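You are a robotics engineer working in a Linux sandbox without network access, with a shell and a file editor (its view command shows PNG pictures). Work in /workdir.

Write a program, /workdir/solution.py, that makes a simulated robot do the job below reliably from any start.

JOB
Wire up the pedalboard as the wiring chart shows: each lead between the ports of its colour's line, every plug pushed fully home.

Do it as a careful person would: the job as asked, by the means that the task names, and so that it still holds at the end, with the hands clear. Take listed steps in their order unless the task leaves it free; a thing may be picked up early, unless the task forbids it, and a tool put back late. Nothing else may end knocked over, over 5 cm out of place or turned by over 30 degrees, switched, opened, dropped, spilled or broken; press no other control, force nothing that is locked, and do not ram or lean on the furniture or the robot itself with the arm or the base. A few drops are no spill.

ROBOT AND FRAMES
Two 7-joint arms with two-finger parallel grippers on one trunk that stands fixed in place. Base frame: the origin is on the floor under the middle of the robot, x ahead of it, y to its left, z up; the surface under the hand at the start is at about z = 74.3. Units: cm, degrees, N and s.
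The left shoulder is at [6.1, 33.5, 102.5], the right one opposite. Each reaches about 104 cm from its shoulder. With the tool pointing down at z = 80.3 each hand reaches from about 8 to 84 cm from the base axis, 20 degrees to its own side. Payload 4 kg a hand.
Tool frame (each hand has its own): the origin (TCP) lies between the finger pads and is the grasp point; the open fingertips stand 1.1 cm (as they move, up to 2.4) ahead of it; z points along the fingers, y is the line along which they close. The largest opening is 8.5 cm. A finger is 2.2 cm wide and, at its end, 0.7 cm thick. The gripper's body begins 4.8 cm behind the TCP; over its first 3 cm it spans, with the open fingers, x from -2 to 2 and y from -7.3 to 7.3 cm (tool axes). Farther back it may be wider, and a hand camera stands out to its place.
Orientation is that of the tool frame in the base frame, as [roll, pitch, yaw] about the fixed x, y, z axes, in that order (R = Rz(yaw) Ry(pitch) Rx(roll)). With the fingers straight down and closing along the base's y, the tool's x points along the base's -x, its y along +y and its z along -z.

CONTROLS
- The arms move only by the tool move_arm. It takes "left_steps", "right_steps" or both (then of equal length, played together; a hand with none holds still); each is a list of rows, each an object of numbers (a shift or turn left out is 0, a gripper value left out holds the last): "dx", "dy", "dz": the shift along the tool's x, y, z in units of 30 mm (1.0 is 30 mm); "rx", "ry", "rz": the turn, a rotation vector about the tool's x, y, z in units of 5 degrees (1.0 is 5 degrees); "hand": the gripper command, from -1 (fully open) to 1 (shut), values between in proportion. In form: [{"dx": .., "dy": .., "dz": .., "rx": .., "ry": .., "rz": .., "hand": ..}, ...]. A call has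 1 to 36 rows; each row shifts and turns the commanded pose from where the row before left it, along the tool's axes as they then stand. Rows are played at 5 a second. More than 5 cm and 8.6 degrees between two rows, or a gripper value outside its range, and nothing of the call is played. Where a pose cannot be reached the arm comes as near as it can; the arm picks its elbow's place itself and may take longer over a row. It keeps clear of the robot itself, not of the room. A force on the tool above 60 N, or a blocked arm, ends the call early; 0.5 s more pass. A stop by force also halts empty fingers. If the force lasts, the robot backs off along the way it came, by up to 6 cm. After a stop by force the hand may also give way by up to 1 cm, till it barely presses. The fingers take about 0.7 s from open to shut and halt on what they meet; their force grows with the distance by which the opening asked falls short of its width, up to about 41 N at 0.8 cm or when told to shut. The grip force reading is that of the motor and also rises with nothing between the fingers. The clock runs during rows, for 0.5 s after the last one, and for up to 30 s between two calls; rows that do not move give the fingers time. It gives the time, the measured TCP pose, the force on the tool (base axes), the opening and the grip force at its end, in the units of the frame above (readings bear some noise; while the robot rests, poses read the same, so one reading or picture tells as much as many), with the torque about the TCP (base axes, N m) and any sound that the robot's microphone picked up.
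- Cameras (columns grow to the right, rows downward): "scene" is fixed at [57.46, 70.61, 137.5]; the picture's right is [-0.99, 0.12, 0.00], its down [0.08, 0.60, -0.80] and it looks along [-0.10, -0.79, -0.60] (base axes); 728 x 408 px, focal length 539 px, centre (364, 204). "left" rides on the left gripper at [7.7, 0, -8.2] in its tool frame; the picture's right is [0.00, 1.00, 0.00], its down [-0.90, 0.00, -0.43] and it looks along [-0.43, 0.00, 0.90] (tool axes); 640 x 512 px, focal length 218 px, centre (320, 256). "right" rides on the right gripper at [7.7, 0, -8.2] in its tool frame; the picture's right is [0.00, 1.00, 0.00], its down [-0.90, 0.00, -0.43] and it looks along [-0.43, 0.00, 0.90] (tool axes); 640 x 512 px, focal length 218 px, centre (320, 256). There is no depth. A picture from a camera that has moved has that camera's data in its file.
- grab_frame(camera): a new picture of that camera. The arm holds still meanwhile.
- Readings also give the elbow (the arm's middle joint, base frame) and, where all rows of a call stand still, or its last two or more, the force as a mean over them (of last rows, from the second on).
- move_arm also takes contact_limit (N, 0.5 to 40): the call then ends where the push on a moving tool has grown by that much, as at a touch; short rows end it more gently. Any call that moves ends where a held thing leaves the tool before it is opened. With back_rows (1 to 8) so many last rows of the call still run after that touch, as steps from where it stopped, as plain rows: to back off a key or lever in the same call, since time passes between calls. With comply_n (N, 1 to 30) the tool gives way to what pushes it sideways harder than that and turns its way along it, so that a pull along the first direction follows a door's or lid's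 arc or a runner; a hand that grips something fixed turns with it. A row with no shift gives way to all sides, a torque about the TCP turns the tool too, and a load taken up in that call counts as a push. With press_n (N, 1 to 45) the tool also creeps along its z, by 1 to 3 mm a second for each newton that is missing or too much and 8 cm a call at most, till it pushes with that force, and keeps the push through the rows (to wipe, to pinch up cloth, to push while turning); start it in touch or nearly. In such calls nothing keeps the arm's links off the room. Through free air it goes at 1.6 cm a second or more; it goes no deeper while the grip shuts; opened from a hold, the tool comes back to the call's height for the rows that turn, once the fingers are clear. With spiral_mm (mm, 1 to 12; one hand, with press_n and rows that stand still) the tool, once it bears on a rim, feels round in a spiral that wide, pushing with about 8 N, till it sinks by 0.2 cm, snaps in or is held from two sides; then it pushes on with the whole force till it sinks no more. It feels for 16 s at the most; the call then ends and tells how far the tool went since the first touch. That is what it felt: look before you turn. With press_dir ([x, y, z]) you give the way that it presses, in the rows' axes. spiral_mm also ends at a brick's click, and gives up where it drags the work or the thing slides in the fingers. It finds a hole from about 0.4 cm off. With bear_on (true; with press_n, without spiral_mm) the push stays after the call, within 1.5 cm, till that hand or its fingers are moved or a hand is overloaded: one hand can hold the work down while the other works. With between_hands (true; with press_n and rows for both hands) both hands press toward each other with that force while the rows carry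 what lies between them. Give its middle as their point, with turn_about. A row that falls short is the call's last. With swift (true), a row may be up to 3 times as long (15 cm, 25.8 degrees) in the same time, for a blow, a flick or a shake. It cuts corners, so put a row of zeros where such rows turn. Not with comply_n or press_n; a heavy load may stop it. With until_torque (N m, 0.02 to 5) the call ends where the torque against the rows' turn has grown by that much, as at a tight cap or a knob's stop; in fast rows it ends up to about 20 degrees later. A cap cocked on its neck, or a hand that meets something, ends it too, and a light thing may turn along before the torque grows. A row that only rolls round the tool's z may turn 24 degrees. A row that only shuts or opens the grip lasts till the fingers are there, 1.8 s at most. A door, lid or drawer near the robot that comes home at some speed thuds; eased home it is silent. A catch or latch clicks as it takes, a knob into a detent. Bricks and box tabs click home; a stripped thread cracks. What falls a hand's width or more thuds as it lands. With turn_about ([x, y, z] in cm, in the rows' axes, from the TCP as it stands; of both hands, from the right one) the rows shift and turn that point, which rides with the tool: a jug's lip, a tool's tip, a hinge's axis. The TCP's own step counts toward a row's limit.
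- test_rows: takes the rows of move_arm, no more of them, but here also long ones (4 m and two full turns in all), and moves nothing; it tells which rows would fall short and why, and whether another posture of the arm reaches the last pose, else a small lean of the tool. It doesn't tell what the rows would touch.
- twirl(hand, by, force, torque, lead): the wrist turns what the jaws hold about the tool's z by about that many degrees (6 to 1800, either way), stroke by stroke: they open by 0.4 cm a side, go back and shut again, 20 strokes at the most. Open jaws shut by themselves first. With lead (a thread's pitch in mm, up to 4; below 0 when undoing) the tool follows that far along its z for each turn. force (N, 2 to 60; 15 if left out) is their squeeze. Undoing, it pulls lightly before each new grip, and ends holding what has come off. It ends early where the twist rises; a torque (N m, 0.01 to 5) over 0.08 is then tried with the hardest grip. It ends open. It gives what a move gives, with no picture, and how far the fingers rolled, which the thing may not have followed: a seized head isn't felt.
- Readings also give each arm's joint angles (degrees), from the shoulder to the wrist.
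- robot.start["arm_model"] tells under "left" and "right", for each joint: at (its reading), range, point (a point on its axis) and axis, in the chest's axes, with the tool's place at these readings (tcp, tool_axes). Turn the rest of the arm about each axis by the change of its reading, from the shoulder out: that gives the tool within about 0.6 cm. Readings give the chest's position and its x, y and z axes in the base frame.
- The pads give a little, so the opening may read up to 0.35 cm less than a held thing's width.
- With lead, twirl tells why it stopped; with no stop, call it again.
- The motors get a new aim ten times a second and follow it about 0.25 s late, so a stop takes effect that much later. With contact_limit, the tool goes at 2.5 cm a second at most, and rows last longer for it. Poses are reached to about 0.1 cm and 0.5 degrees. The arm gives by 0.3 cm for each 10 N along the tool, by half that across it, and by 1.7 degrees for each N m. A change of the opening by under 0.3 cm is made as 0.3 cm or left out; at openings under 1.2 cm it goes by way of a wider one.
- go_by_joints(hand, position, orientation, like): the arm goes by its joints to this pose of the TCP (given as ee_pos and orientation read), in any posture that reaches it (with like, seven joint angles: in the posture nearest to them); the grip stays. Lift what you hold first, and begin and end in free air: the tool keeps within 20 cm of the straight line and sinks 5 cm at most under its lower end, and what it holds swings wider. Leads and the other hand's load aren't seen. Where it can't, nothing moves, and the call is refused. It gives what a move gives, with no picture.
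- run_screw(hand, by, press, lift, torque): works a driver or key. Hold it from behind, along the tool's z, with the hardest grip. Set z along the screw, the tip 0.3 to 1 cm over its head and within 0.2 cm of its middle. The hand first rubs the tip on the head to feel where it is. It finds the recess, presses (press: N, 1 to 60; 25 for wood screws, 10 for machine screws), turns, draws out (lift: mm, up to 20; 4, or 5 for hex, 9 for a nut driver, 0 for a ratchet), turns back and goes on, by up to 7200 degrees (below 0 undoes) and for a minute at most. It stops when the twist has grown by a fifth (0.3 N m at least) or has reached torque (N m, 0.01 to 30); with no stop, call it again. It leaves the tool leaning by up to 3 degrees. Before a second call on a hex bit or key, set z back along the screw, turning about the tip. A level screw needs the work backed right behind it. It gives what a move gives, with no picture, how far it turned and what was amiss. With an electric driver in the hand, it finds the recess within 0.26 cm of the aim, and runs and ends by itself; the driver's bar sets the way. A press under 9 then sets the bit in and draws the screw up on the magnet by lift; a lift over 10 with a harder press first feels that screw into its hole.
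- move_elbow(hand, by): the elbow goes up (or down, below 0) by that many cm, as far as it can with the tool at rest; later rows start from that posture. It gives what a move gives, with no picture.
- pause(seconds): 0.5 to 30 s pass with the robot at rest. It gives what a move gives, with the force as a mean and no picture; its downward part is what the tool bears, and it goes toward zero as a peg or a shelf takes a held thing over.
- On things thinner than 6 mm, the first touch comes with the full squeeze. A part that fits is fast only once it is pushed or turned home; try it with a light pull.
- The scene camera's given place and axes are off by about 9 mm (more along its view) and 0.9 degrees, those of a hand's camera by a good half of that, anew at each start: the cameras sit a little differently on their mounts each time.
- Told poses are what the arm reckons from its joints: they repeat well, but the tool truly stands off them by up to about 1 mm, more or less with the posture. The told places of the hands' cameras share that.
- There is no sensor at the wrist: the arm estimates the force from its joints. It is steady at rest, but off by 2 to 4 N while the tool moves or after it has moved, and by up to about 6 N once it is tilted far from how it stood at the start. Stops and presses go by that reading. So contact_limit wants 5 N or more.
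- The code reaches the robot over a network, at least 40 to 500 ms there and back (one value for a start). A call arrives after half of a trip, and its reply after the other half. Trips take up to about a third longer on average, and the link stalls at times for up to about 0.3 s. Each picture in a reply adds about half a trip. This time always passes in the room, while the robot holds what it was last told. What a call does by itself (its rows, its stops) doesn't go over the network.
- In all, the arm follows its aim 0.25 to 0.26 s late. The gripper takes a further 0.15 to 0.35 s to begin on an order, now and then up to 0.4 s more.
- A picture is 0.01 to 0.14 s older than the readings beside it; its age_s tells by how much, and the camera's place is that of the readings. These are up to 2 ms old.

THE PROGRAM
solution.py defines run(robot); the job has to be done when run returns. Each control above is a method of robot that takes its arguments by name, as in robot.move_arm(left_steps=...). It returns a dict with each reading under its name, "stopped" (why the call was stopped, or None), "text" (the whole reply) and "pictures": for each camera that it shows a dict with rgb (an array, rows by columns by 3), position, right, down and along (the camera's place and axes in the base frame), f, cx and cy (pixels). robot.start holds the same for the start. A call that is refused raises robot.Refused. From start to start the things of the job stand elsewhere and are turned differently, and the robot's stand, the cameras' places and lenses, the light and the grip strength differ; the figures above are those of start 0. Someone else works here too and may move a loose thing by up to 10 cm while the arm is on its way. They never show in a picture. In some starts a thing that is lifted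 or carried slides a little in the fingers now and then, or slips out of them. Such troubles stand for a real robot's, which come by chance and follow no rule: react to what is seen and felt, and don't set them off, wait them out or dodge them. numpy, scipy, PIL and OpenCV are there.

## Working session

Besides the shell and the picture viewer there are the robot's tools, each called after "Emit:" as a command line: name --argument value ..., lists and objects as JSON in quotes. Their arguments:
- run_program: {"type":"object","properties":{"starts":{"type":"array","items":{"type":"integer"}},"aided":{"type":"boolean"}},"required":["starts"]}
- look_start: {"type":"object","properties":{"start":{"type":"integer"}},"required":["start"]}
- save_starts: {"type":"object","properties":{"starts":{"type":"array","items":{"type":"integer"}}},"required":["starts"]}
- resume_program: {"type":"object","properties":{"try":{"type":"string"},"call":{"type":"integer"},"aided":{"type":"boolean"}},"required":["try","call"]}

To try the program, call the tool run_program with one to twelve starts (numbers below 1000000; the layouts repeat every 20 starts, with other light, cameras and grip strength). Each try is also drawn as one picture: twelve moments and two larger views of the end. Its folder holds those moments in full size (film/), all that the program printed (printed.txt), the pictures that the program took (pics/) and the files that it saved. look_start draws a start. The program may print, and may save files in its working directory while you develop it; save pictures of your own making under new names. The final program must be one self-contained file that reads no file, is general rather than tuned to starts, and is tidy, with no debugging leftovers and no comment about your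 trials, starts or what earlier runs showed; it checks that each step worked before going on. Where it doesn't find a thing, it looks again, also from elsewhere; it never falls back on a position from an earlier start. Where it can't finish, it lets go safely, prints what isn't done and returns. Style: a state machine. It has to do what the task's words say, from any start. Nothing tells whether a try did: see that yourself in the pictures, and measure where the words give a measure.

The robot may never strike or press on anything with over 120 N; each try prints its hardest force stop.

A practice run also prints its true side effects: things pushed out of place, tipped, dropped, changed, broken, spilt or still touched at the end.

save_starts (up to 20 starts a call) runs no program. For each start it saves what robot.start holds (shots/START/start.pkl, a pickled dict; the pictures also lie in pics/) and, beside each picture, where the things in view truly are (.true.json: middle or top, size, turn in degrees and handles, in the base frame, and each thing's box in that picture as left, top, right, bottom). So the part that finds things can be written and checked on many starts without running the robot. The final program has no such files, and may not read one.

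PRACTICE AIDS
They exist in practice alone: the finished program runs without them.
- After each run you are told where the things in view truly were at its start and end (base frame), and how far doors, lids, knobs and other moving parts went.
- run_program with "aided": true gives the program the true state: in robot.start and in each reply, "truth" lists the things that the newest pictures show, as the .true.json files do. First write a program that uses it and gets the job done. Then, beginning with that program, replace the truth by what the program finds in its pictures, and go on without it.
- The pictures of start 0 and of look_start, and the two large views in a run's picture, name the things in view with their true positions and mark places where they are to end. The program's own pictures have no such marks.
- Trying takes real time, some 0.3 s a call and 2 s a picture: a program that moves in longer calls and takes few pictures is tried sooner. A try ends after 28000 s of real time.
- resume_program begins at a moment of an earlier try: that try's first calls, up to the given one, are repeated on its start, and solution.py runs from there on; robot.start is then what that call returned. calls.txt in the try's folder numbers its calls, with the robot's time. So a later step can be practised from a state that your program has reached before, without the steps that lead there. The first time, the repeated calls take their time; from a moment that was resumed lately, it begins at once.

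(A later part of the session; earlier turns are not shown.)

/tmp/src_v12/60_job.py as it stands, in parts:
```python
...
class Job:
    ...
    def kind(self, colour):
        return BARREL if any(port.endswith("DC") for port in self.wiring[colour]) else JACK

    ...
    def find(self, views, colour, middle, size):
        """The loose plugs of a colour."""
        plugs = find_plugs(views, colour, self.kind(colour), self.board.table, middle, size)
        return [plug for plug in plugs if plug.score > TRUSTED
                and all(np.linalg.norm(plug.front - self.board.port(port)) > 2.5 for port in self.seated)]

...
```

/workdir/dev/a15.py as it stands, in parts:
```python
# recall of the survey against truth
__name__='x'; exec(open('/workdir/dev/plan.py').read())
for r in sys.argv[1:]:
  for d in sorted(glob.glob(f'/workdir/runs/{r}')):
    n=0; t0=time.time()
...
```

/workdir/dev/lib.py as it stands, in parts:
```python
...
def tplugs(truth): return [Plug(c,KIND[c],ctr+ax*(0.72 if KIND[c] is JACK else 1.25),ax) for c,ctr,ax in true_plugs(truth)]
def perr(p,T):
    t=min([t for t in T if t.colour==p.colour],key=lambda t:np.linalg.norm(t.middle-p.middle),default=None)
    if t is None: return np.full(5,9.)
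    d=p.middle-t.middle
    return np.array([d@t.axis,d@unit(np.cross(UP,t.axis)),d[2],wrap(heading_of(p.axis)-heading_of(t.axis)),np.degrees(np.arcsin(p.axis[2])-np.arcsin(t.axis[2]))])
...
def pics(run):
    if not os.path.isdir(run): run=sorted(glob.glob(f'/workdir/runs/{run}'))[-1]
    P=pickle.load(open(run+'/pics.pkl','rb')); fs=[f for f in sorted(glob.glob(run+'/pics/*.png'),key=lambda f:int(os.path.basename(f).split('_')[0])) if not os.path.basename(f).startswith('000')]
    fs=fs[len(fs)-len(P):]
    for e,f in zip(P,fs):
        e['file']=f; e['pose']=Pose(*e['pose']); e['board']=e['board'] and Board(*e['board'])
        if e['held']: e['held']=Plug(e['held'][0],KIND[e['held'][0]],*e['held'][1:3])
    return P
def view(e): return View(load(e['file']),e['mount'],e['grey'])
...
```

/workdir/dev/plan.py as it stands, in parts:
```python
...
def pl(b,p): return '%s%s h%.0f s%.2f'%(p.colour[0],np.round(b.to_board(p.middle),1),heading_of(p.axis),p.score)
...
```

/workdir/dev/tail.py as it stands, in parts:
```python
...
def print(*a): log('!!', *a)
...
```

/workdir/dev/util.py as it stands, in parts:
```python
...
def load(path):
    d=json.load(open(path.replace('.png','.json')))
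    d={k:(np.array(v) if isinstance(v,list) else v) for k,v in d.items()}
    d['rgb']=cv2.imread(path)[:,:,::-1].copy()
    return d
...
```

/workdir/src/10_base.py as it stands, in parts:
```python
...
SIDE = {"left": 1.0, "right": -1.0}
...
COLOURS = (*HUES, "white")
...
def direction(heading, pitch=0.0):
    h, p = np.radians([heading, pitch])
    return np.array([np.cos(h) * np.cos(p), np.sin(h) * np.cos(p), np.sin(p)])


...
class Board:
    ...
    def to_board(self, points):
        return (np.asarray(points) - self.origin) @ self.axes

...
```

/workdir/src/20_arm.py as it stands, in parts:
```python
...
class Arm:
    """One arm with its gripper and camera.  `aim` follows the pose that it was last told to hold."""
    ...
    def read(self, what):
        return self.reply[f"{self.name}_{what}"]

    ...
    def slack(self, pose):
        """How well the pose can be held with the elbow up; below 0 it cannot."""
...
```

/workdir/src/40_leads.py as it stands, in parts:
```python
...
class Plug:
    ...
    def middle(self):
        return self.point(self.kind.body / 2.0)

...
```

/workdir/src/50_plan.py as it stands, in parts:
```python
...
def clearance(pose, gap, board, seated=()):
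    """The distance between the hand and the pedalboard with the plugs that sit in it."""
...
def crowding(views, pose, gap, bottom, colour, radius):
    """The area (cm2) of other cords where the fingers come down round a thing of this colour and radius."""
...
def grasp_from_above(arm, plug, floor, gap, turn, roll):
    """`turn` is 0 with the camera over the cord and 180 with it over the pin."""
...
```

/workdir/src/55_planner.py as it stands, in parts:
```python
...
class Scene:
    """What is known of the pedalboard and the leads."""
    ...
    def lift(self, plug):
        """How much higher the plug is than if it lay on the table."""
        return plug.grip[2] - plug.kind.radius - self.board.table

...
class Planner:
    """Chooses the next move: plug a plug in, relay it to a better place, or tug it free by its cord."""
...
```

```bash
cd /workdir && grep -h "PLAN\|aimed" runs/0{09,10,11,12,13}*/log.txt | grep -v "roll 0\|roll -0" | cut -c1-170 | head -30; cat > /tmp/l.py <<'E'
exec(open('/workdir/dev/lib.py').read())
import json
for k in range(20):
    T=[]
    for c in ('scene','left','right'):
        t=json.load(open(f'/workdir/shots/{k}/pics/000_{c}.true.json')); T+=[x for x in t if x['name']+str(x['centre']) not in [y['name']+str(y['centre']) for y in T]]
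    names=[x for x in T if 'plug' not in x['name'] and 'lead' not in x['name']]
    if k==0: print(names)
    print(k,[(x['name'][:5],x['centre'][:2]) for x in names if 'duster' not in x['name']][:2],' '.join('%s(%.1f,%.0f)'%(p.colour[0],*p.middle[:2]) for p in sorted(tplugs(T),key=lambda p:p.colour)))
E
python /tmp/l.py
```

```text
  PLAN tug right w[ -6.09 -22.31  -4.31] h-94 p0 s0.00 heading -94 roll 8 gap 1.2 -> (array([-10.92, -25.29,  -1.95]), -94)
  aimed tug right w[ -6.29 -22.3   -4.01] h-98 p-0 s0.70 heading -98 roll 4 gap 1.2 -> (array([-10.92, -25.29,  -1.95]), -94)
  PLAN tug right w[-7.71 -4.63 -4.31] h-61 p0 s0.00 heading -61 roll 4 gap 1.2 -> (array([-19.82,  11.81,  -2.02]), -61)
  PLAN tug right w[-7.8  -4.68 -4.31] h-60 p0 s0.00 heading -60 roll 4 gap 1.2 -> (array([-18.41,  13.26,  -2.02]), -60)
  PLAN tug right w[-7.77 -4.68 -4.31] h-60 p0 s0.00 heading -60 roll 4 gap 1.2 -> (array([-19.88,  11.76,  -2.02]), -60)
  PLAN tug right w[-7.74 -4.68 -4.31] h-60 p0 s0.00 heading -60 roll 4 gap 1.2 -> (array([-18.35,  13.26,  -2.02]), -60)Traceback (most recent call last):
  File "/tmp/l.py", line 6, in <module>
    t=json.load(open(f'/workdir/shots/{k}/pics/000_{c}.true.json')); T+=[x for x in t if x['name']+str(x['centre']) not in [y['name']+str(y['centre']) for y in T]]
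                                                                                         ~^^^^^^^^
TypeError: string indices must be integers, not 'str'
```

```bash
cd /workdir && sed -i "s|t=json.load(open(f'/workdir/shots/{k}/pics/000_{c}.true.json'));|t=json.load(open(f'/workdir/shots/{k}/pics/000_{c}.true.json')); t=t['things'] if isinstance(t,dict) else t;|" /tmp/l.py && cat >> /tmp/l.py <<'E'
E
python /tmp/l.py
```

```text
[{'name': 'blue duster', 'centre': [48.3, -63.1, 76.4], 'corners': [[44.3, -54.4, 77.6], [43.9, -74.5, 74.7], [48.4, -77.0, 74.4], [50.5, -54.5, 74.4]], 'top_z': 79.7, 'own_corners': [[52.3, -61.2, 74.4], [45.9, -53.4, 74.4], [54.6, -62.8, 76.7], [44.5, -74.9, 74.4]], 'lies_open': 0.22, 'box': [319, 65, 364, 108]}]
0 [] g(40.4,19) g(41.5,-19) r(43.3,12) r(45.0,-33) w(50.3,13) w(51.4,-32) y(27.0,14) y(32.2,-24)
1 [] g(46.8,18) g(45.8,-21) r(41.7,14) r(43.5,-31) w(55.1,16) w(49.5,-28) y(33.1,18) y(36.8,-20)
2 [] g(58.6,33) g(56.6,-6) r(53.5,30) r(55.0,-15) w(66.9,37) w(65.9,-8) y(44.2,31) y(41.0,-7)
3 [('wirin', [81.4, 2.0])] g(48.1,16) g(56.3,-22) r(42.5,29) r(40.7,-15) w(55.2,22) w(52.7,-23) y(38.0,22) y(36.1,-16)
4 [('wirin', [82.4, -10.5])] g(42.1,14) g(42.2,-24) r(38.6,18) r(38.2,-26) w(42.2,24) w(48.5,-21) y(28.9,13) y(31.7,-25)
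5 [] g(52.3,30) g(51.5,-8) r(47.5,24) r(51.2,-20) w(59.8,27) w(56.3,-17) y(43.3,26) y(42.5,-12)
6 [] g(60.8,22) g(62.1,-16) r(41.9,29) r(44.1,-16) w(59.4,33) w(57.9,-11) y(36.0,30) y(39.2,-8)
7 [] g(48.8,6) g(53.0,-32) r(58.3,8) r(62.3,-37) w(49.9,18) w(54.2,-26) y(39.5,13) y(43.4,-26)
8 [] g(47.4,14) g(47.9,-25) r(42.6,15) r(44.1,-30) w(54.3,15) w(54.1,-29) y(37.0,9) y(34.7,-29)
9 [] g(40.6,28) g(42.7,-10) r(31.0,36) r(35.9,-9) w(43.6,28) w(46.3,-16) y(32.8,24) y(28.4,-14)
10 [] g(45.7,31) g(47.6,-7) r(43.5,25) r(42.1,-20) w(53.4,28) w(51.6,-17) y(35.3,30) y(35.6,-9)
11 [] g(46.2,28) g(46.1,-10) r(42.8,29) r(40.8,-16) w(52.0,24) w(49.7,-21) y(33.7,25) y(37.0,-13)
12 [('wirin', [82.2, 8.3])] g(41.1,19) g(42.6,-20) r(35.6,27) r(37.8,-17) w(43.4,28) w(46.2,-17) y(29.9,22) y(32.9,-17)
13 [] g(56.2,20) g(57.7,-18) r(50.6,30) r(51.7,-15) w(61.4,27) w(66.2,-18) y(48.3,21) y(48.2,-18)
14 [('wirin', [73.8, -2.2])] g(38.7,17) g(37.8,-22) r(35.3,20) r(33.3,-24) w(42.0,16) w(43.6,-28) y(24.3,16) y(28.0,-22)
15 [('wirin', [86.4, -3.1])] g(46.8,15) g(46.8,-23) r(38.5,16) r(39.1,-28) w(44.0,8) w(55.0,-36) y(39.2,4) y(31.3,-33)
16 [('wirin', [87.5, 1.2])] g(55.8,29) g(47.9,-8) r(43.0,25) r(43.0,-19) w(50.3,24) w(56.8,-20) y(38.3,25) y(39.0,-14)
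17 [] g(57.0,11) g(55.9,-27) r(65.4,10) r(51.1,-32) w(62.0,22) w(61.0,-22) y(43.7,10) y(41.8,-28)
18 [('wirin', [81.4, 1.3])] g(41.8,21) g(43.6,-18) r(33.8,19) r(40.2,-25) w(47.7,24) w(49.0,-21) y(28.6,14) y(27.6,-25)
19 [] g(53.8,28) g(53.5,-10) r(50.5,31) r(44.1,-13) w(58.8,28) w(56.7,-17) y(41.2,25) y(40.3,-14)
```

```bash
cd /workdir && cat > dev/a16.py <<'E'
# close-view and survey errors of loose plugs against truth
__name__='x'; exec(open('/workdir/dev/plan.py').read())
rows=[]
for d in sorted(glob.glob('/workdir/runs/'+sys.argv[1])):
    P=pics(d)
    for i,e in enumerate(P[:-1]):
        if e['tag']=='aim' and P[i+1]['tag']=='aim' and P[i-1]['tag']!='aim' and e['truth']:
            b=e['board']; V=[view(e),view(P[i+1])]; sc=Scene(b,W); sc.seated=e['seated']
            mid=(e['pose'].pos+P[i+1]['pose'].pos)/2-4.5*direction(e['pose'].heading)
            for t in tplugs(e['truth']):
                if np.linalg.norm((t.grip-mid)[:2])<3 and b.to_board(t.middle)[2]<-1:
                    f=sc.find(V,t.colour,t.middle,(5,5))
                    if not f: print(d[-10:],e['call'],'none',pl(b,t)); continue
                    p=min(f,key=lambda p:np.linalg.norm(p.middle-t.middle)); er=perr(p,[t]); rows.append([*er,sc.lift(t),e['hand']=='left'])
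                    if sc.lift(t)>0.15 or abs(er[2])>0.2: print(d[-10:],e['call'],e['hand'][0],pl(b,t),'lift %.2f pitch %.0f'%(sc.lift(t),np.degrees(np.arcsin(t.axis[2]))),er)
R=np.array(rows)
for h in (0,1): print(h,(R[:,6]==h).sum(),R[R[:,6]==h].mean(0)[:5],R[R[:,6]==h].std(0)[:5])
E
python dev/a16.py '01[234]*'; grep -A12 -B8 "^!! aim" runs/014_start4/log.txt | grep -v "^    [0-9]\|pic" | cut -c1-200 | head -30
```

```text
12_start11 106 r y[-22.8 -22.5  -4. ] h-85 s0.00 lift -0.14 pitch 0 [-0.03 -0.04  0.24  0.35  2.41]
012_start4 299 l w[-17.   31.2  -5.1] h108 s0.00 lift -1.05 pitch -19 [-0.07  0.05  0.25 -1.06  3.59]
014_start2 349 l w[-12.2 -16.1  -3.4] h-96 s0.00 lift 0.63 pitch -19 [ 0.02 -0.08  0.    0.65 -0.31]
014_start2 369 l w[-11.  -22.6  -3.3] h-90 s0.00 lift 0.78 pitch -28 [ 0.77 -0.02 -0.65 -7.61 27.76]
014_start2 390 r w[ -9.5 -23.7  -3.2] h-90 s0.00 lift 0.89 pitch -30 [-0.01 -0.04  0.06  1.41  1.06]
014_start2 408 r w[ -9.5 -25.6  -3.3] h-90 s0.00 lift 0.77 pitch -25 [ 0.08 -0.01 -0.02  2.35  3.48]
014_start2 426 r w[-11.  -24.2  -3.4] h-90 s0.00 lift 0.67 pitch -25 [ 0.07 -0.01  0.01  1.77  3.06]
014_start2 446 l w[-10.9 -27.   -3.5] h-90 s0.00 lift 0.55 pitch -22 [ 0.04 -0.08  0.05  0.24  1.75]
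014_start2 514 r w[-11.  -24.   -3.3] h-90 s0.00 lift 0.76 pitch -24 [-0.02 -0.08 -0.01 -0.57  1.18]
0 32 [-0.02 -0.03  0.03  0.36  1.18] [0.06 0.04 0.07 0.87 2.38]
1 38 [ 0.02  0.02 -0.02  0.17  1.51] [0.14 0.06 0.14 1.51 4.95]
  loose g[-13.93  11.36  -3.97] h79 p-3 s0.90 | y[-23.01 -24.46  -3.86] h-86 p-2 s0.94 | y[-25.95  14.03  -4.02] h95 p-2 s0.88 | w[-11.18  17.97  -3.98] h90 p-2 s0.97 | w[ -9.26 -26.67  -4.03] h-83 p-
STATE choose
  PLAN plug right g[-13.93  11.36  -3.85] h79 p-0 s0.90 heading 79 roll 0 gap 2.4 -> ECHO OUT
STATE aim
!! aim: the green lead cannot be taken as it lies
STATE recover
STATE inspect
  SEATS {'ECHO OUT': None, 'AMP INPUT': -0.08, 'FUZZ OUT': None, 'ECHO IN': None, 'POWER 2': None, 'ECHO DC': None, 'POWER 1': None, 'FUZZ DC': None}
STATE survey
--
  loose g[-13.93  11.33  -4.03] h78 p-4 s0.90 | y[-22.98 -24.49  -3.87] h-85 p-2 s0.94 | y[-25.94  14.    -4.03] h95 p-2 s0.90 | w[ -9.23 -26.69  -3.99] h-83 p-2 s0.98 | w[-11.16  17.99  -4.06] h90 p-
STATE choose
  PLAN plug right g[-13.93  11.33  -3.85] h78 p-0 s0.90 heading 78 roll 0 gap 2.4 -> ECHO OUT
STATE aim
!! aim: the green lead cannot be taken as it lies
STATE recover
STATE inspect
  SEATS {'ECHO OUT': None, 'AMP INPUT': -0.09, 'FUZZ OUT': None, 'ECHO IN': None, 'POWER 2': None, 'ECHO DC': None, 'POWER 1': None, 'FUZZ DC': None}
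STATE survey
```

```bash
cd /workdir && grep -E "^    (46[0-9]|47[0-9]|48[0-4]) " runs/014_start2/log.txt | cut -c1-420 | head -24; cat > dev/a17.py <<'E'
# why aim refused
__name__='x'; exec(open('/workdir/dev/plan.py').read())
for a in sys.argv[1:]:
    run,call,col=a.split(':'); P=pics(run); i=[k for k,e in enumerate(P) if e['call']==int(call)][0]
    e=P[i]; V=[view(P[i-1]),view(e)]; b=e['board']; sc=Scene(b,W); sc.seated=e['seated']; arms=[Arm(R,n) for n in SIDE]; pn=Planner(sc,arms); arm=[x for x in arms if x.name==e['hand']][0]
    mid=(e['pose'].pos+P[i-1]['pose'].pos)/2-4.5*direction(e['pose'].heading); colour=[c for c in COLOURS if c[0]==col][0]
    for p in sc.find(V,colour,mid,(5,5)):
        print(a,pl(b,p),'lift %.2f'%sc.lift(p))
        for turn in (0,180):
            g=grasp_from_above(arm,p,b.table,2*p.kind.radius+0.6,turn,0.)
            print('   ',turn,'slack %.2f clear %.2f crowd %.2f'%(arm.slack(g.pose),clearance(g.pose,g.gap,b,sc.seated),crowding(V,g.pose,g.gap,b.table,p.colour,p.kind.radius)))
E
grep -A1 "^!! aim" -B3 runs/014_start4/log.txt | grep pic;  python dev/a17.py 014_start4:79:g 2>&1 | tail -4
```

```text
    461 l 36  t905 [-14.8  -29.23   5.11] h269 l-0 r-0 F [ 0.  -0.3 -1.3] gap 2.35    
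    462 l 1  t906 [-14.8  -29.23   5.12] h269 l0 r-0 F [ 0.3 -0.5 -0.9] gap 2.35    
    464 l 5  t908 [-10.23 -24.19   4.86] h269 l0 r-0 F [-2.3 -1.4  0.3] gap 2.35    
    466 l 1  t910 [-10.22 -24.2    4.89] h269 l0 r-0 F [-2.2 -1.3  0.4] gap 3.05    
    467 l 3  t911 [-10.27 -24.21   8.91] h269 l-0 r0 F [-0.8 -0.7 -0.7] gap 3.05    
    468 l 36  t915 [ -7.05 -19.62  10.49] h162 l6 r0 F [-1.4 -1.9  1. ] gap 2.35   [33.7, 75.3, 10.9, 2.2, -12.3, 107.9, -15.3] ['left hand out of reach, approached as far as the arm can: row 16 (row 16: joint 4 at its end (1 is at the shoulder); short by 0.5 cm and 8.0 degrees)']
    469 l 2  t916 [ -7.05 -19.61  10.49] h162 l6 r0 F [-1.2 -1.9  1.1] gap 2.35    
    470 l 1  t918 [ -7.05 -19.61  10.49] h162 l6 r0 F [-1.3 -2.   0.9] gap 3.05    
    471 l 3  t919 [ -7.11 -19.53  11.38] h162 l5 r0 F [-0.3 -1.2 -0.2] gap 3.05   [33.6, 75.0, 11.6, 1.1, -13.1, 109.0, -15.5] ['left hand out of reach, approached as far as the arm can: row 1 (row 1: joint 4 at its end (1 is at the shoulder); short by 0.5 cm and 0.0 degrees)']
    472 l 24  t921 [ -7.04 -19.17  11.25] h154 l5 r0 F [-1.4 -0.7 -1.2] gap 2.35   [33.8, 74.4, 11.8, 2.9, -12.5, 108.2, -7.7] ['left hand out of reach, approached as far as the arm can: row 3 (row 3: joint 4 at its end (1 is at the shoulder); short by 0.4 cm and 8.0 degrees)']
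    473 l 1  t922 [ -7.05 -19.17  11.27] h154 l5 r0 F [-1.6 -0.5 -1.4] gap 3.05    
    474 l 3  t924 [ -7.06 -19.15  12.09] h154 l5 r0 F [-0.7 -0.5 -0.5] gap 3.05   [33.8, 74.0, 15.3, 2.2, -15.9, 109.0, -7.7] ['left hand out of reach, approached as far as the arm can: row 1 (row 1: joint 4 at its end (1 is at the shoulder); short by 0.6 cm and 0.0 degrees)']
    475 l 23  t929 [ -6.77 -18.31  11.71] h139 l6 r0 F [-1.2 -0.6 -0.5] gap 2.35   [33.6, 74.4, 7.5, 2.2, -6.6, 109.1, 7.9] ['left hand out of reach, approached as far as the arm can: row 4 (row 4: joint 4 at its end (1 is at the shoulder); short by 0.5 cm and 8.0 degrees)']
    476 l 1  t930 [ -6.8  -18.35  11.74] h138 l6 r0 F [-1.5 -0.5  1.2] gap 3.05    
    477 l 3  t931 [ -6.87 -18.39  12.54] h138 l5 r0 F [-0.9 -0.1 -1.4] gap 3.05   [33.7, 73.9, 8.6, 1.7, -7.8, 109.8, 8.3] ['left hand out of reach, approached as far as the arm can: row 1 (row 1: joint 4 at its end (1 is at the shoulder); short by 0.6 cm and 0.0 degrees)']
    478 l 21  t937 [ -2.4  -12.81   9.83] h-0 l15 r-0 F [-1.9 -0.6 -1.1] gap 2.35    
    479 l 1  t938 [ -2.4  -12.81   9.82] h-0 l15 r-0 F [-1.5 -0.4 -0.9] gap 3.05    
    480 l 3  t940 [ -3.4  -12.7   13.59] h-0 l15 r-0 F [-2.9 -0.2 -0.7] gap 3.05    
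    481 l 4  t942 [ -1.97 -12.97  12.95] h0 l15 r0 F [-0.7  0.5 -0.2] gap 2.35    
    483 l 7  t944 [-1.98  1.03 10.97] h0 l15 r0 F [ 0.1 -0.2  0.1] gap 2.35    
    pic 78
    pic 80
    pic 94
    pic 96
  File "/workdir/dev/a17.py", line 4, in <module>
    run,call,col=a.split(':'); P=pics(run); i=[k for k,e in enumerate(P) if e['call']==int(call)][0]
                                              ~~~~~~~~~~~~~~~~~~~~~~~~~~~~~~~~~~~~~~~~~~~~~~~~~~~^^^
IndexError: list index out of range
```

```bash
cd /workdir && for r in 014_start4 014_start0 014_start2; do echo $r; grep -B12 "^!! aim" runs/$r/log.txt | grep "pic\|PLAN" | cut -c1-150 | tr -s ' ' | tr '\n' ' '; echo; done;  python dev/a17.py 014_start4:80:g 014_start2:167:g 2>&1 | tail -12
```

```text
014_start4
 pic 74  pic 76  PLAN plug right g[-13.93 11.36 -3.85] h79 p-0 s0.90 heading 79 roll 0 gap 2.4 -> ECHO OUT  pic 78  pic 80  pic 90  pic 92  PLAN plug right g[-13.93 11.33 -3.85] h78 p-0 s0.90 heading 78 roll 0 gap 2.4 -> ECHO OUT  pic 94  pic 96 
014_start0
 pic 142  pic 144  PLAN tug left w[-20.1 -12.49 -4.31] h-54 p0 s0.00 heading -54 roll 0 gap 1.5 -> (array([-24.1 , -18.49, -2.11]), -54)  pic 146  pic 148 
014_start2
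 pic 36  PLAN tug left w[-4.04 11.26 -4.31] h-89 p0 s0.00 heading 271 roll 8 gap 1.2 -> (array([-26.38, 23.23, -1.95]), 271)  pic 40  pic 42  pic 109  pic 111  PLAN tug left w[-12.99 -19.09 -4.31] h-19 p0 s0.00 heading -19 roll 0 gap 1.5 -> (array([-17.98, -32.1 , -2.11]), -19)  pic 113  pic 115  pic 125  pic 127  PLAN tug left w[-13.01 -19.12 -4.31] h-18 p0 s0.00 heading -18 roll 0 gap 1.5 -> (array([-18. , -32.13, -2.11]), -18)  pic 129  pic 131  pic 161  PLAN plug right g[-14.76 -22.09 -3.85] h-90 p-0 s0.89 heading -90 roll 0 gap 2.4 -> AMP INPUT  pic 165  pic 167  pic 442  PLAN plug left w[-10.82 -27.32 -3.95] h-89 p-0 s0.96 heading 91 roll 0 gap 2.2 -> ECHO DC  pic 446  pic 448  pic 458  pic 460  PLAN relay left w[-11.07 -26.97 -3.95] h-91 p-0 s0.90 heading 269 roll 0 gap 2.2 -> (array([-11. , -24. , -2.11]), 269)  pic 463  pic 465  pic 530  PLAN relay left w[ -9.5 -25.72 -3.95] h-89 p-0 s0.95 heading 271 roll 0 gap 2.2 -> (array([-11. , -22.5 , -2.11]), 271)  pic 534  pic 536 
014_start2:167:g g[-14.7 -22.2  -3.9] h-88 s0.98 lift -0.08
    0 slack 16.05 clear 8.08 crowd 0.45
    180 slack 9.64 clear 8.08 crowd 0.45
```

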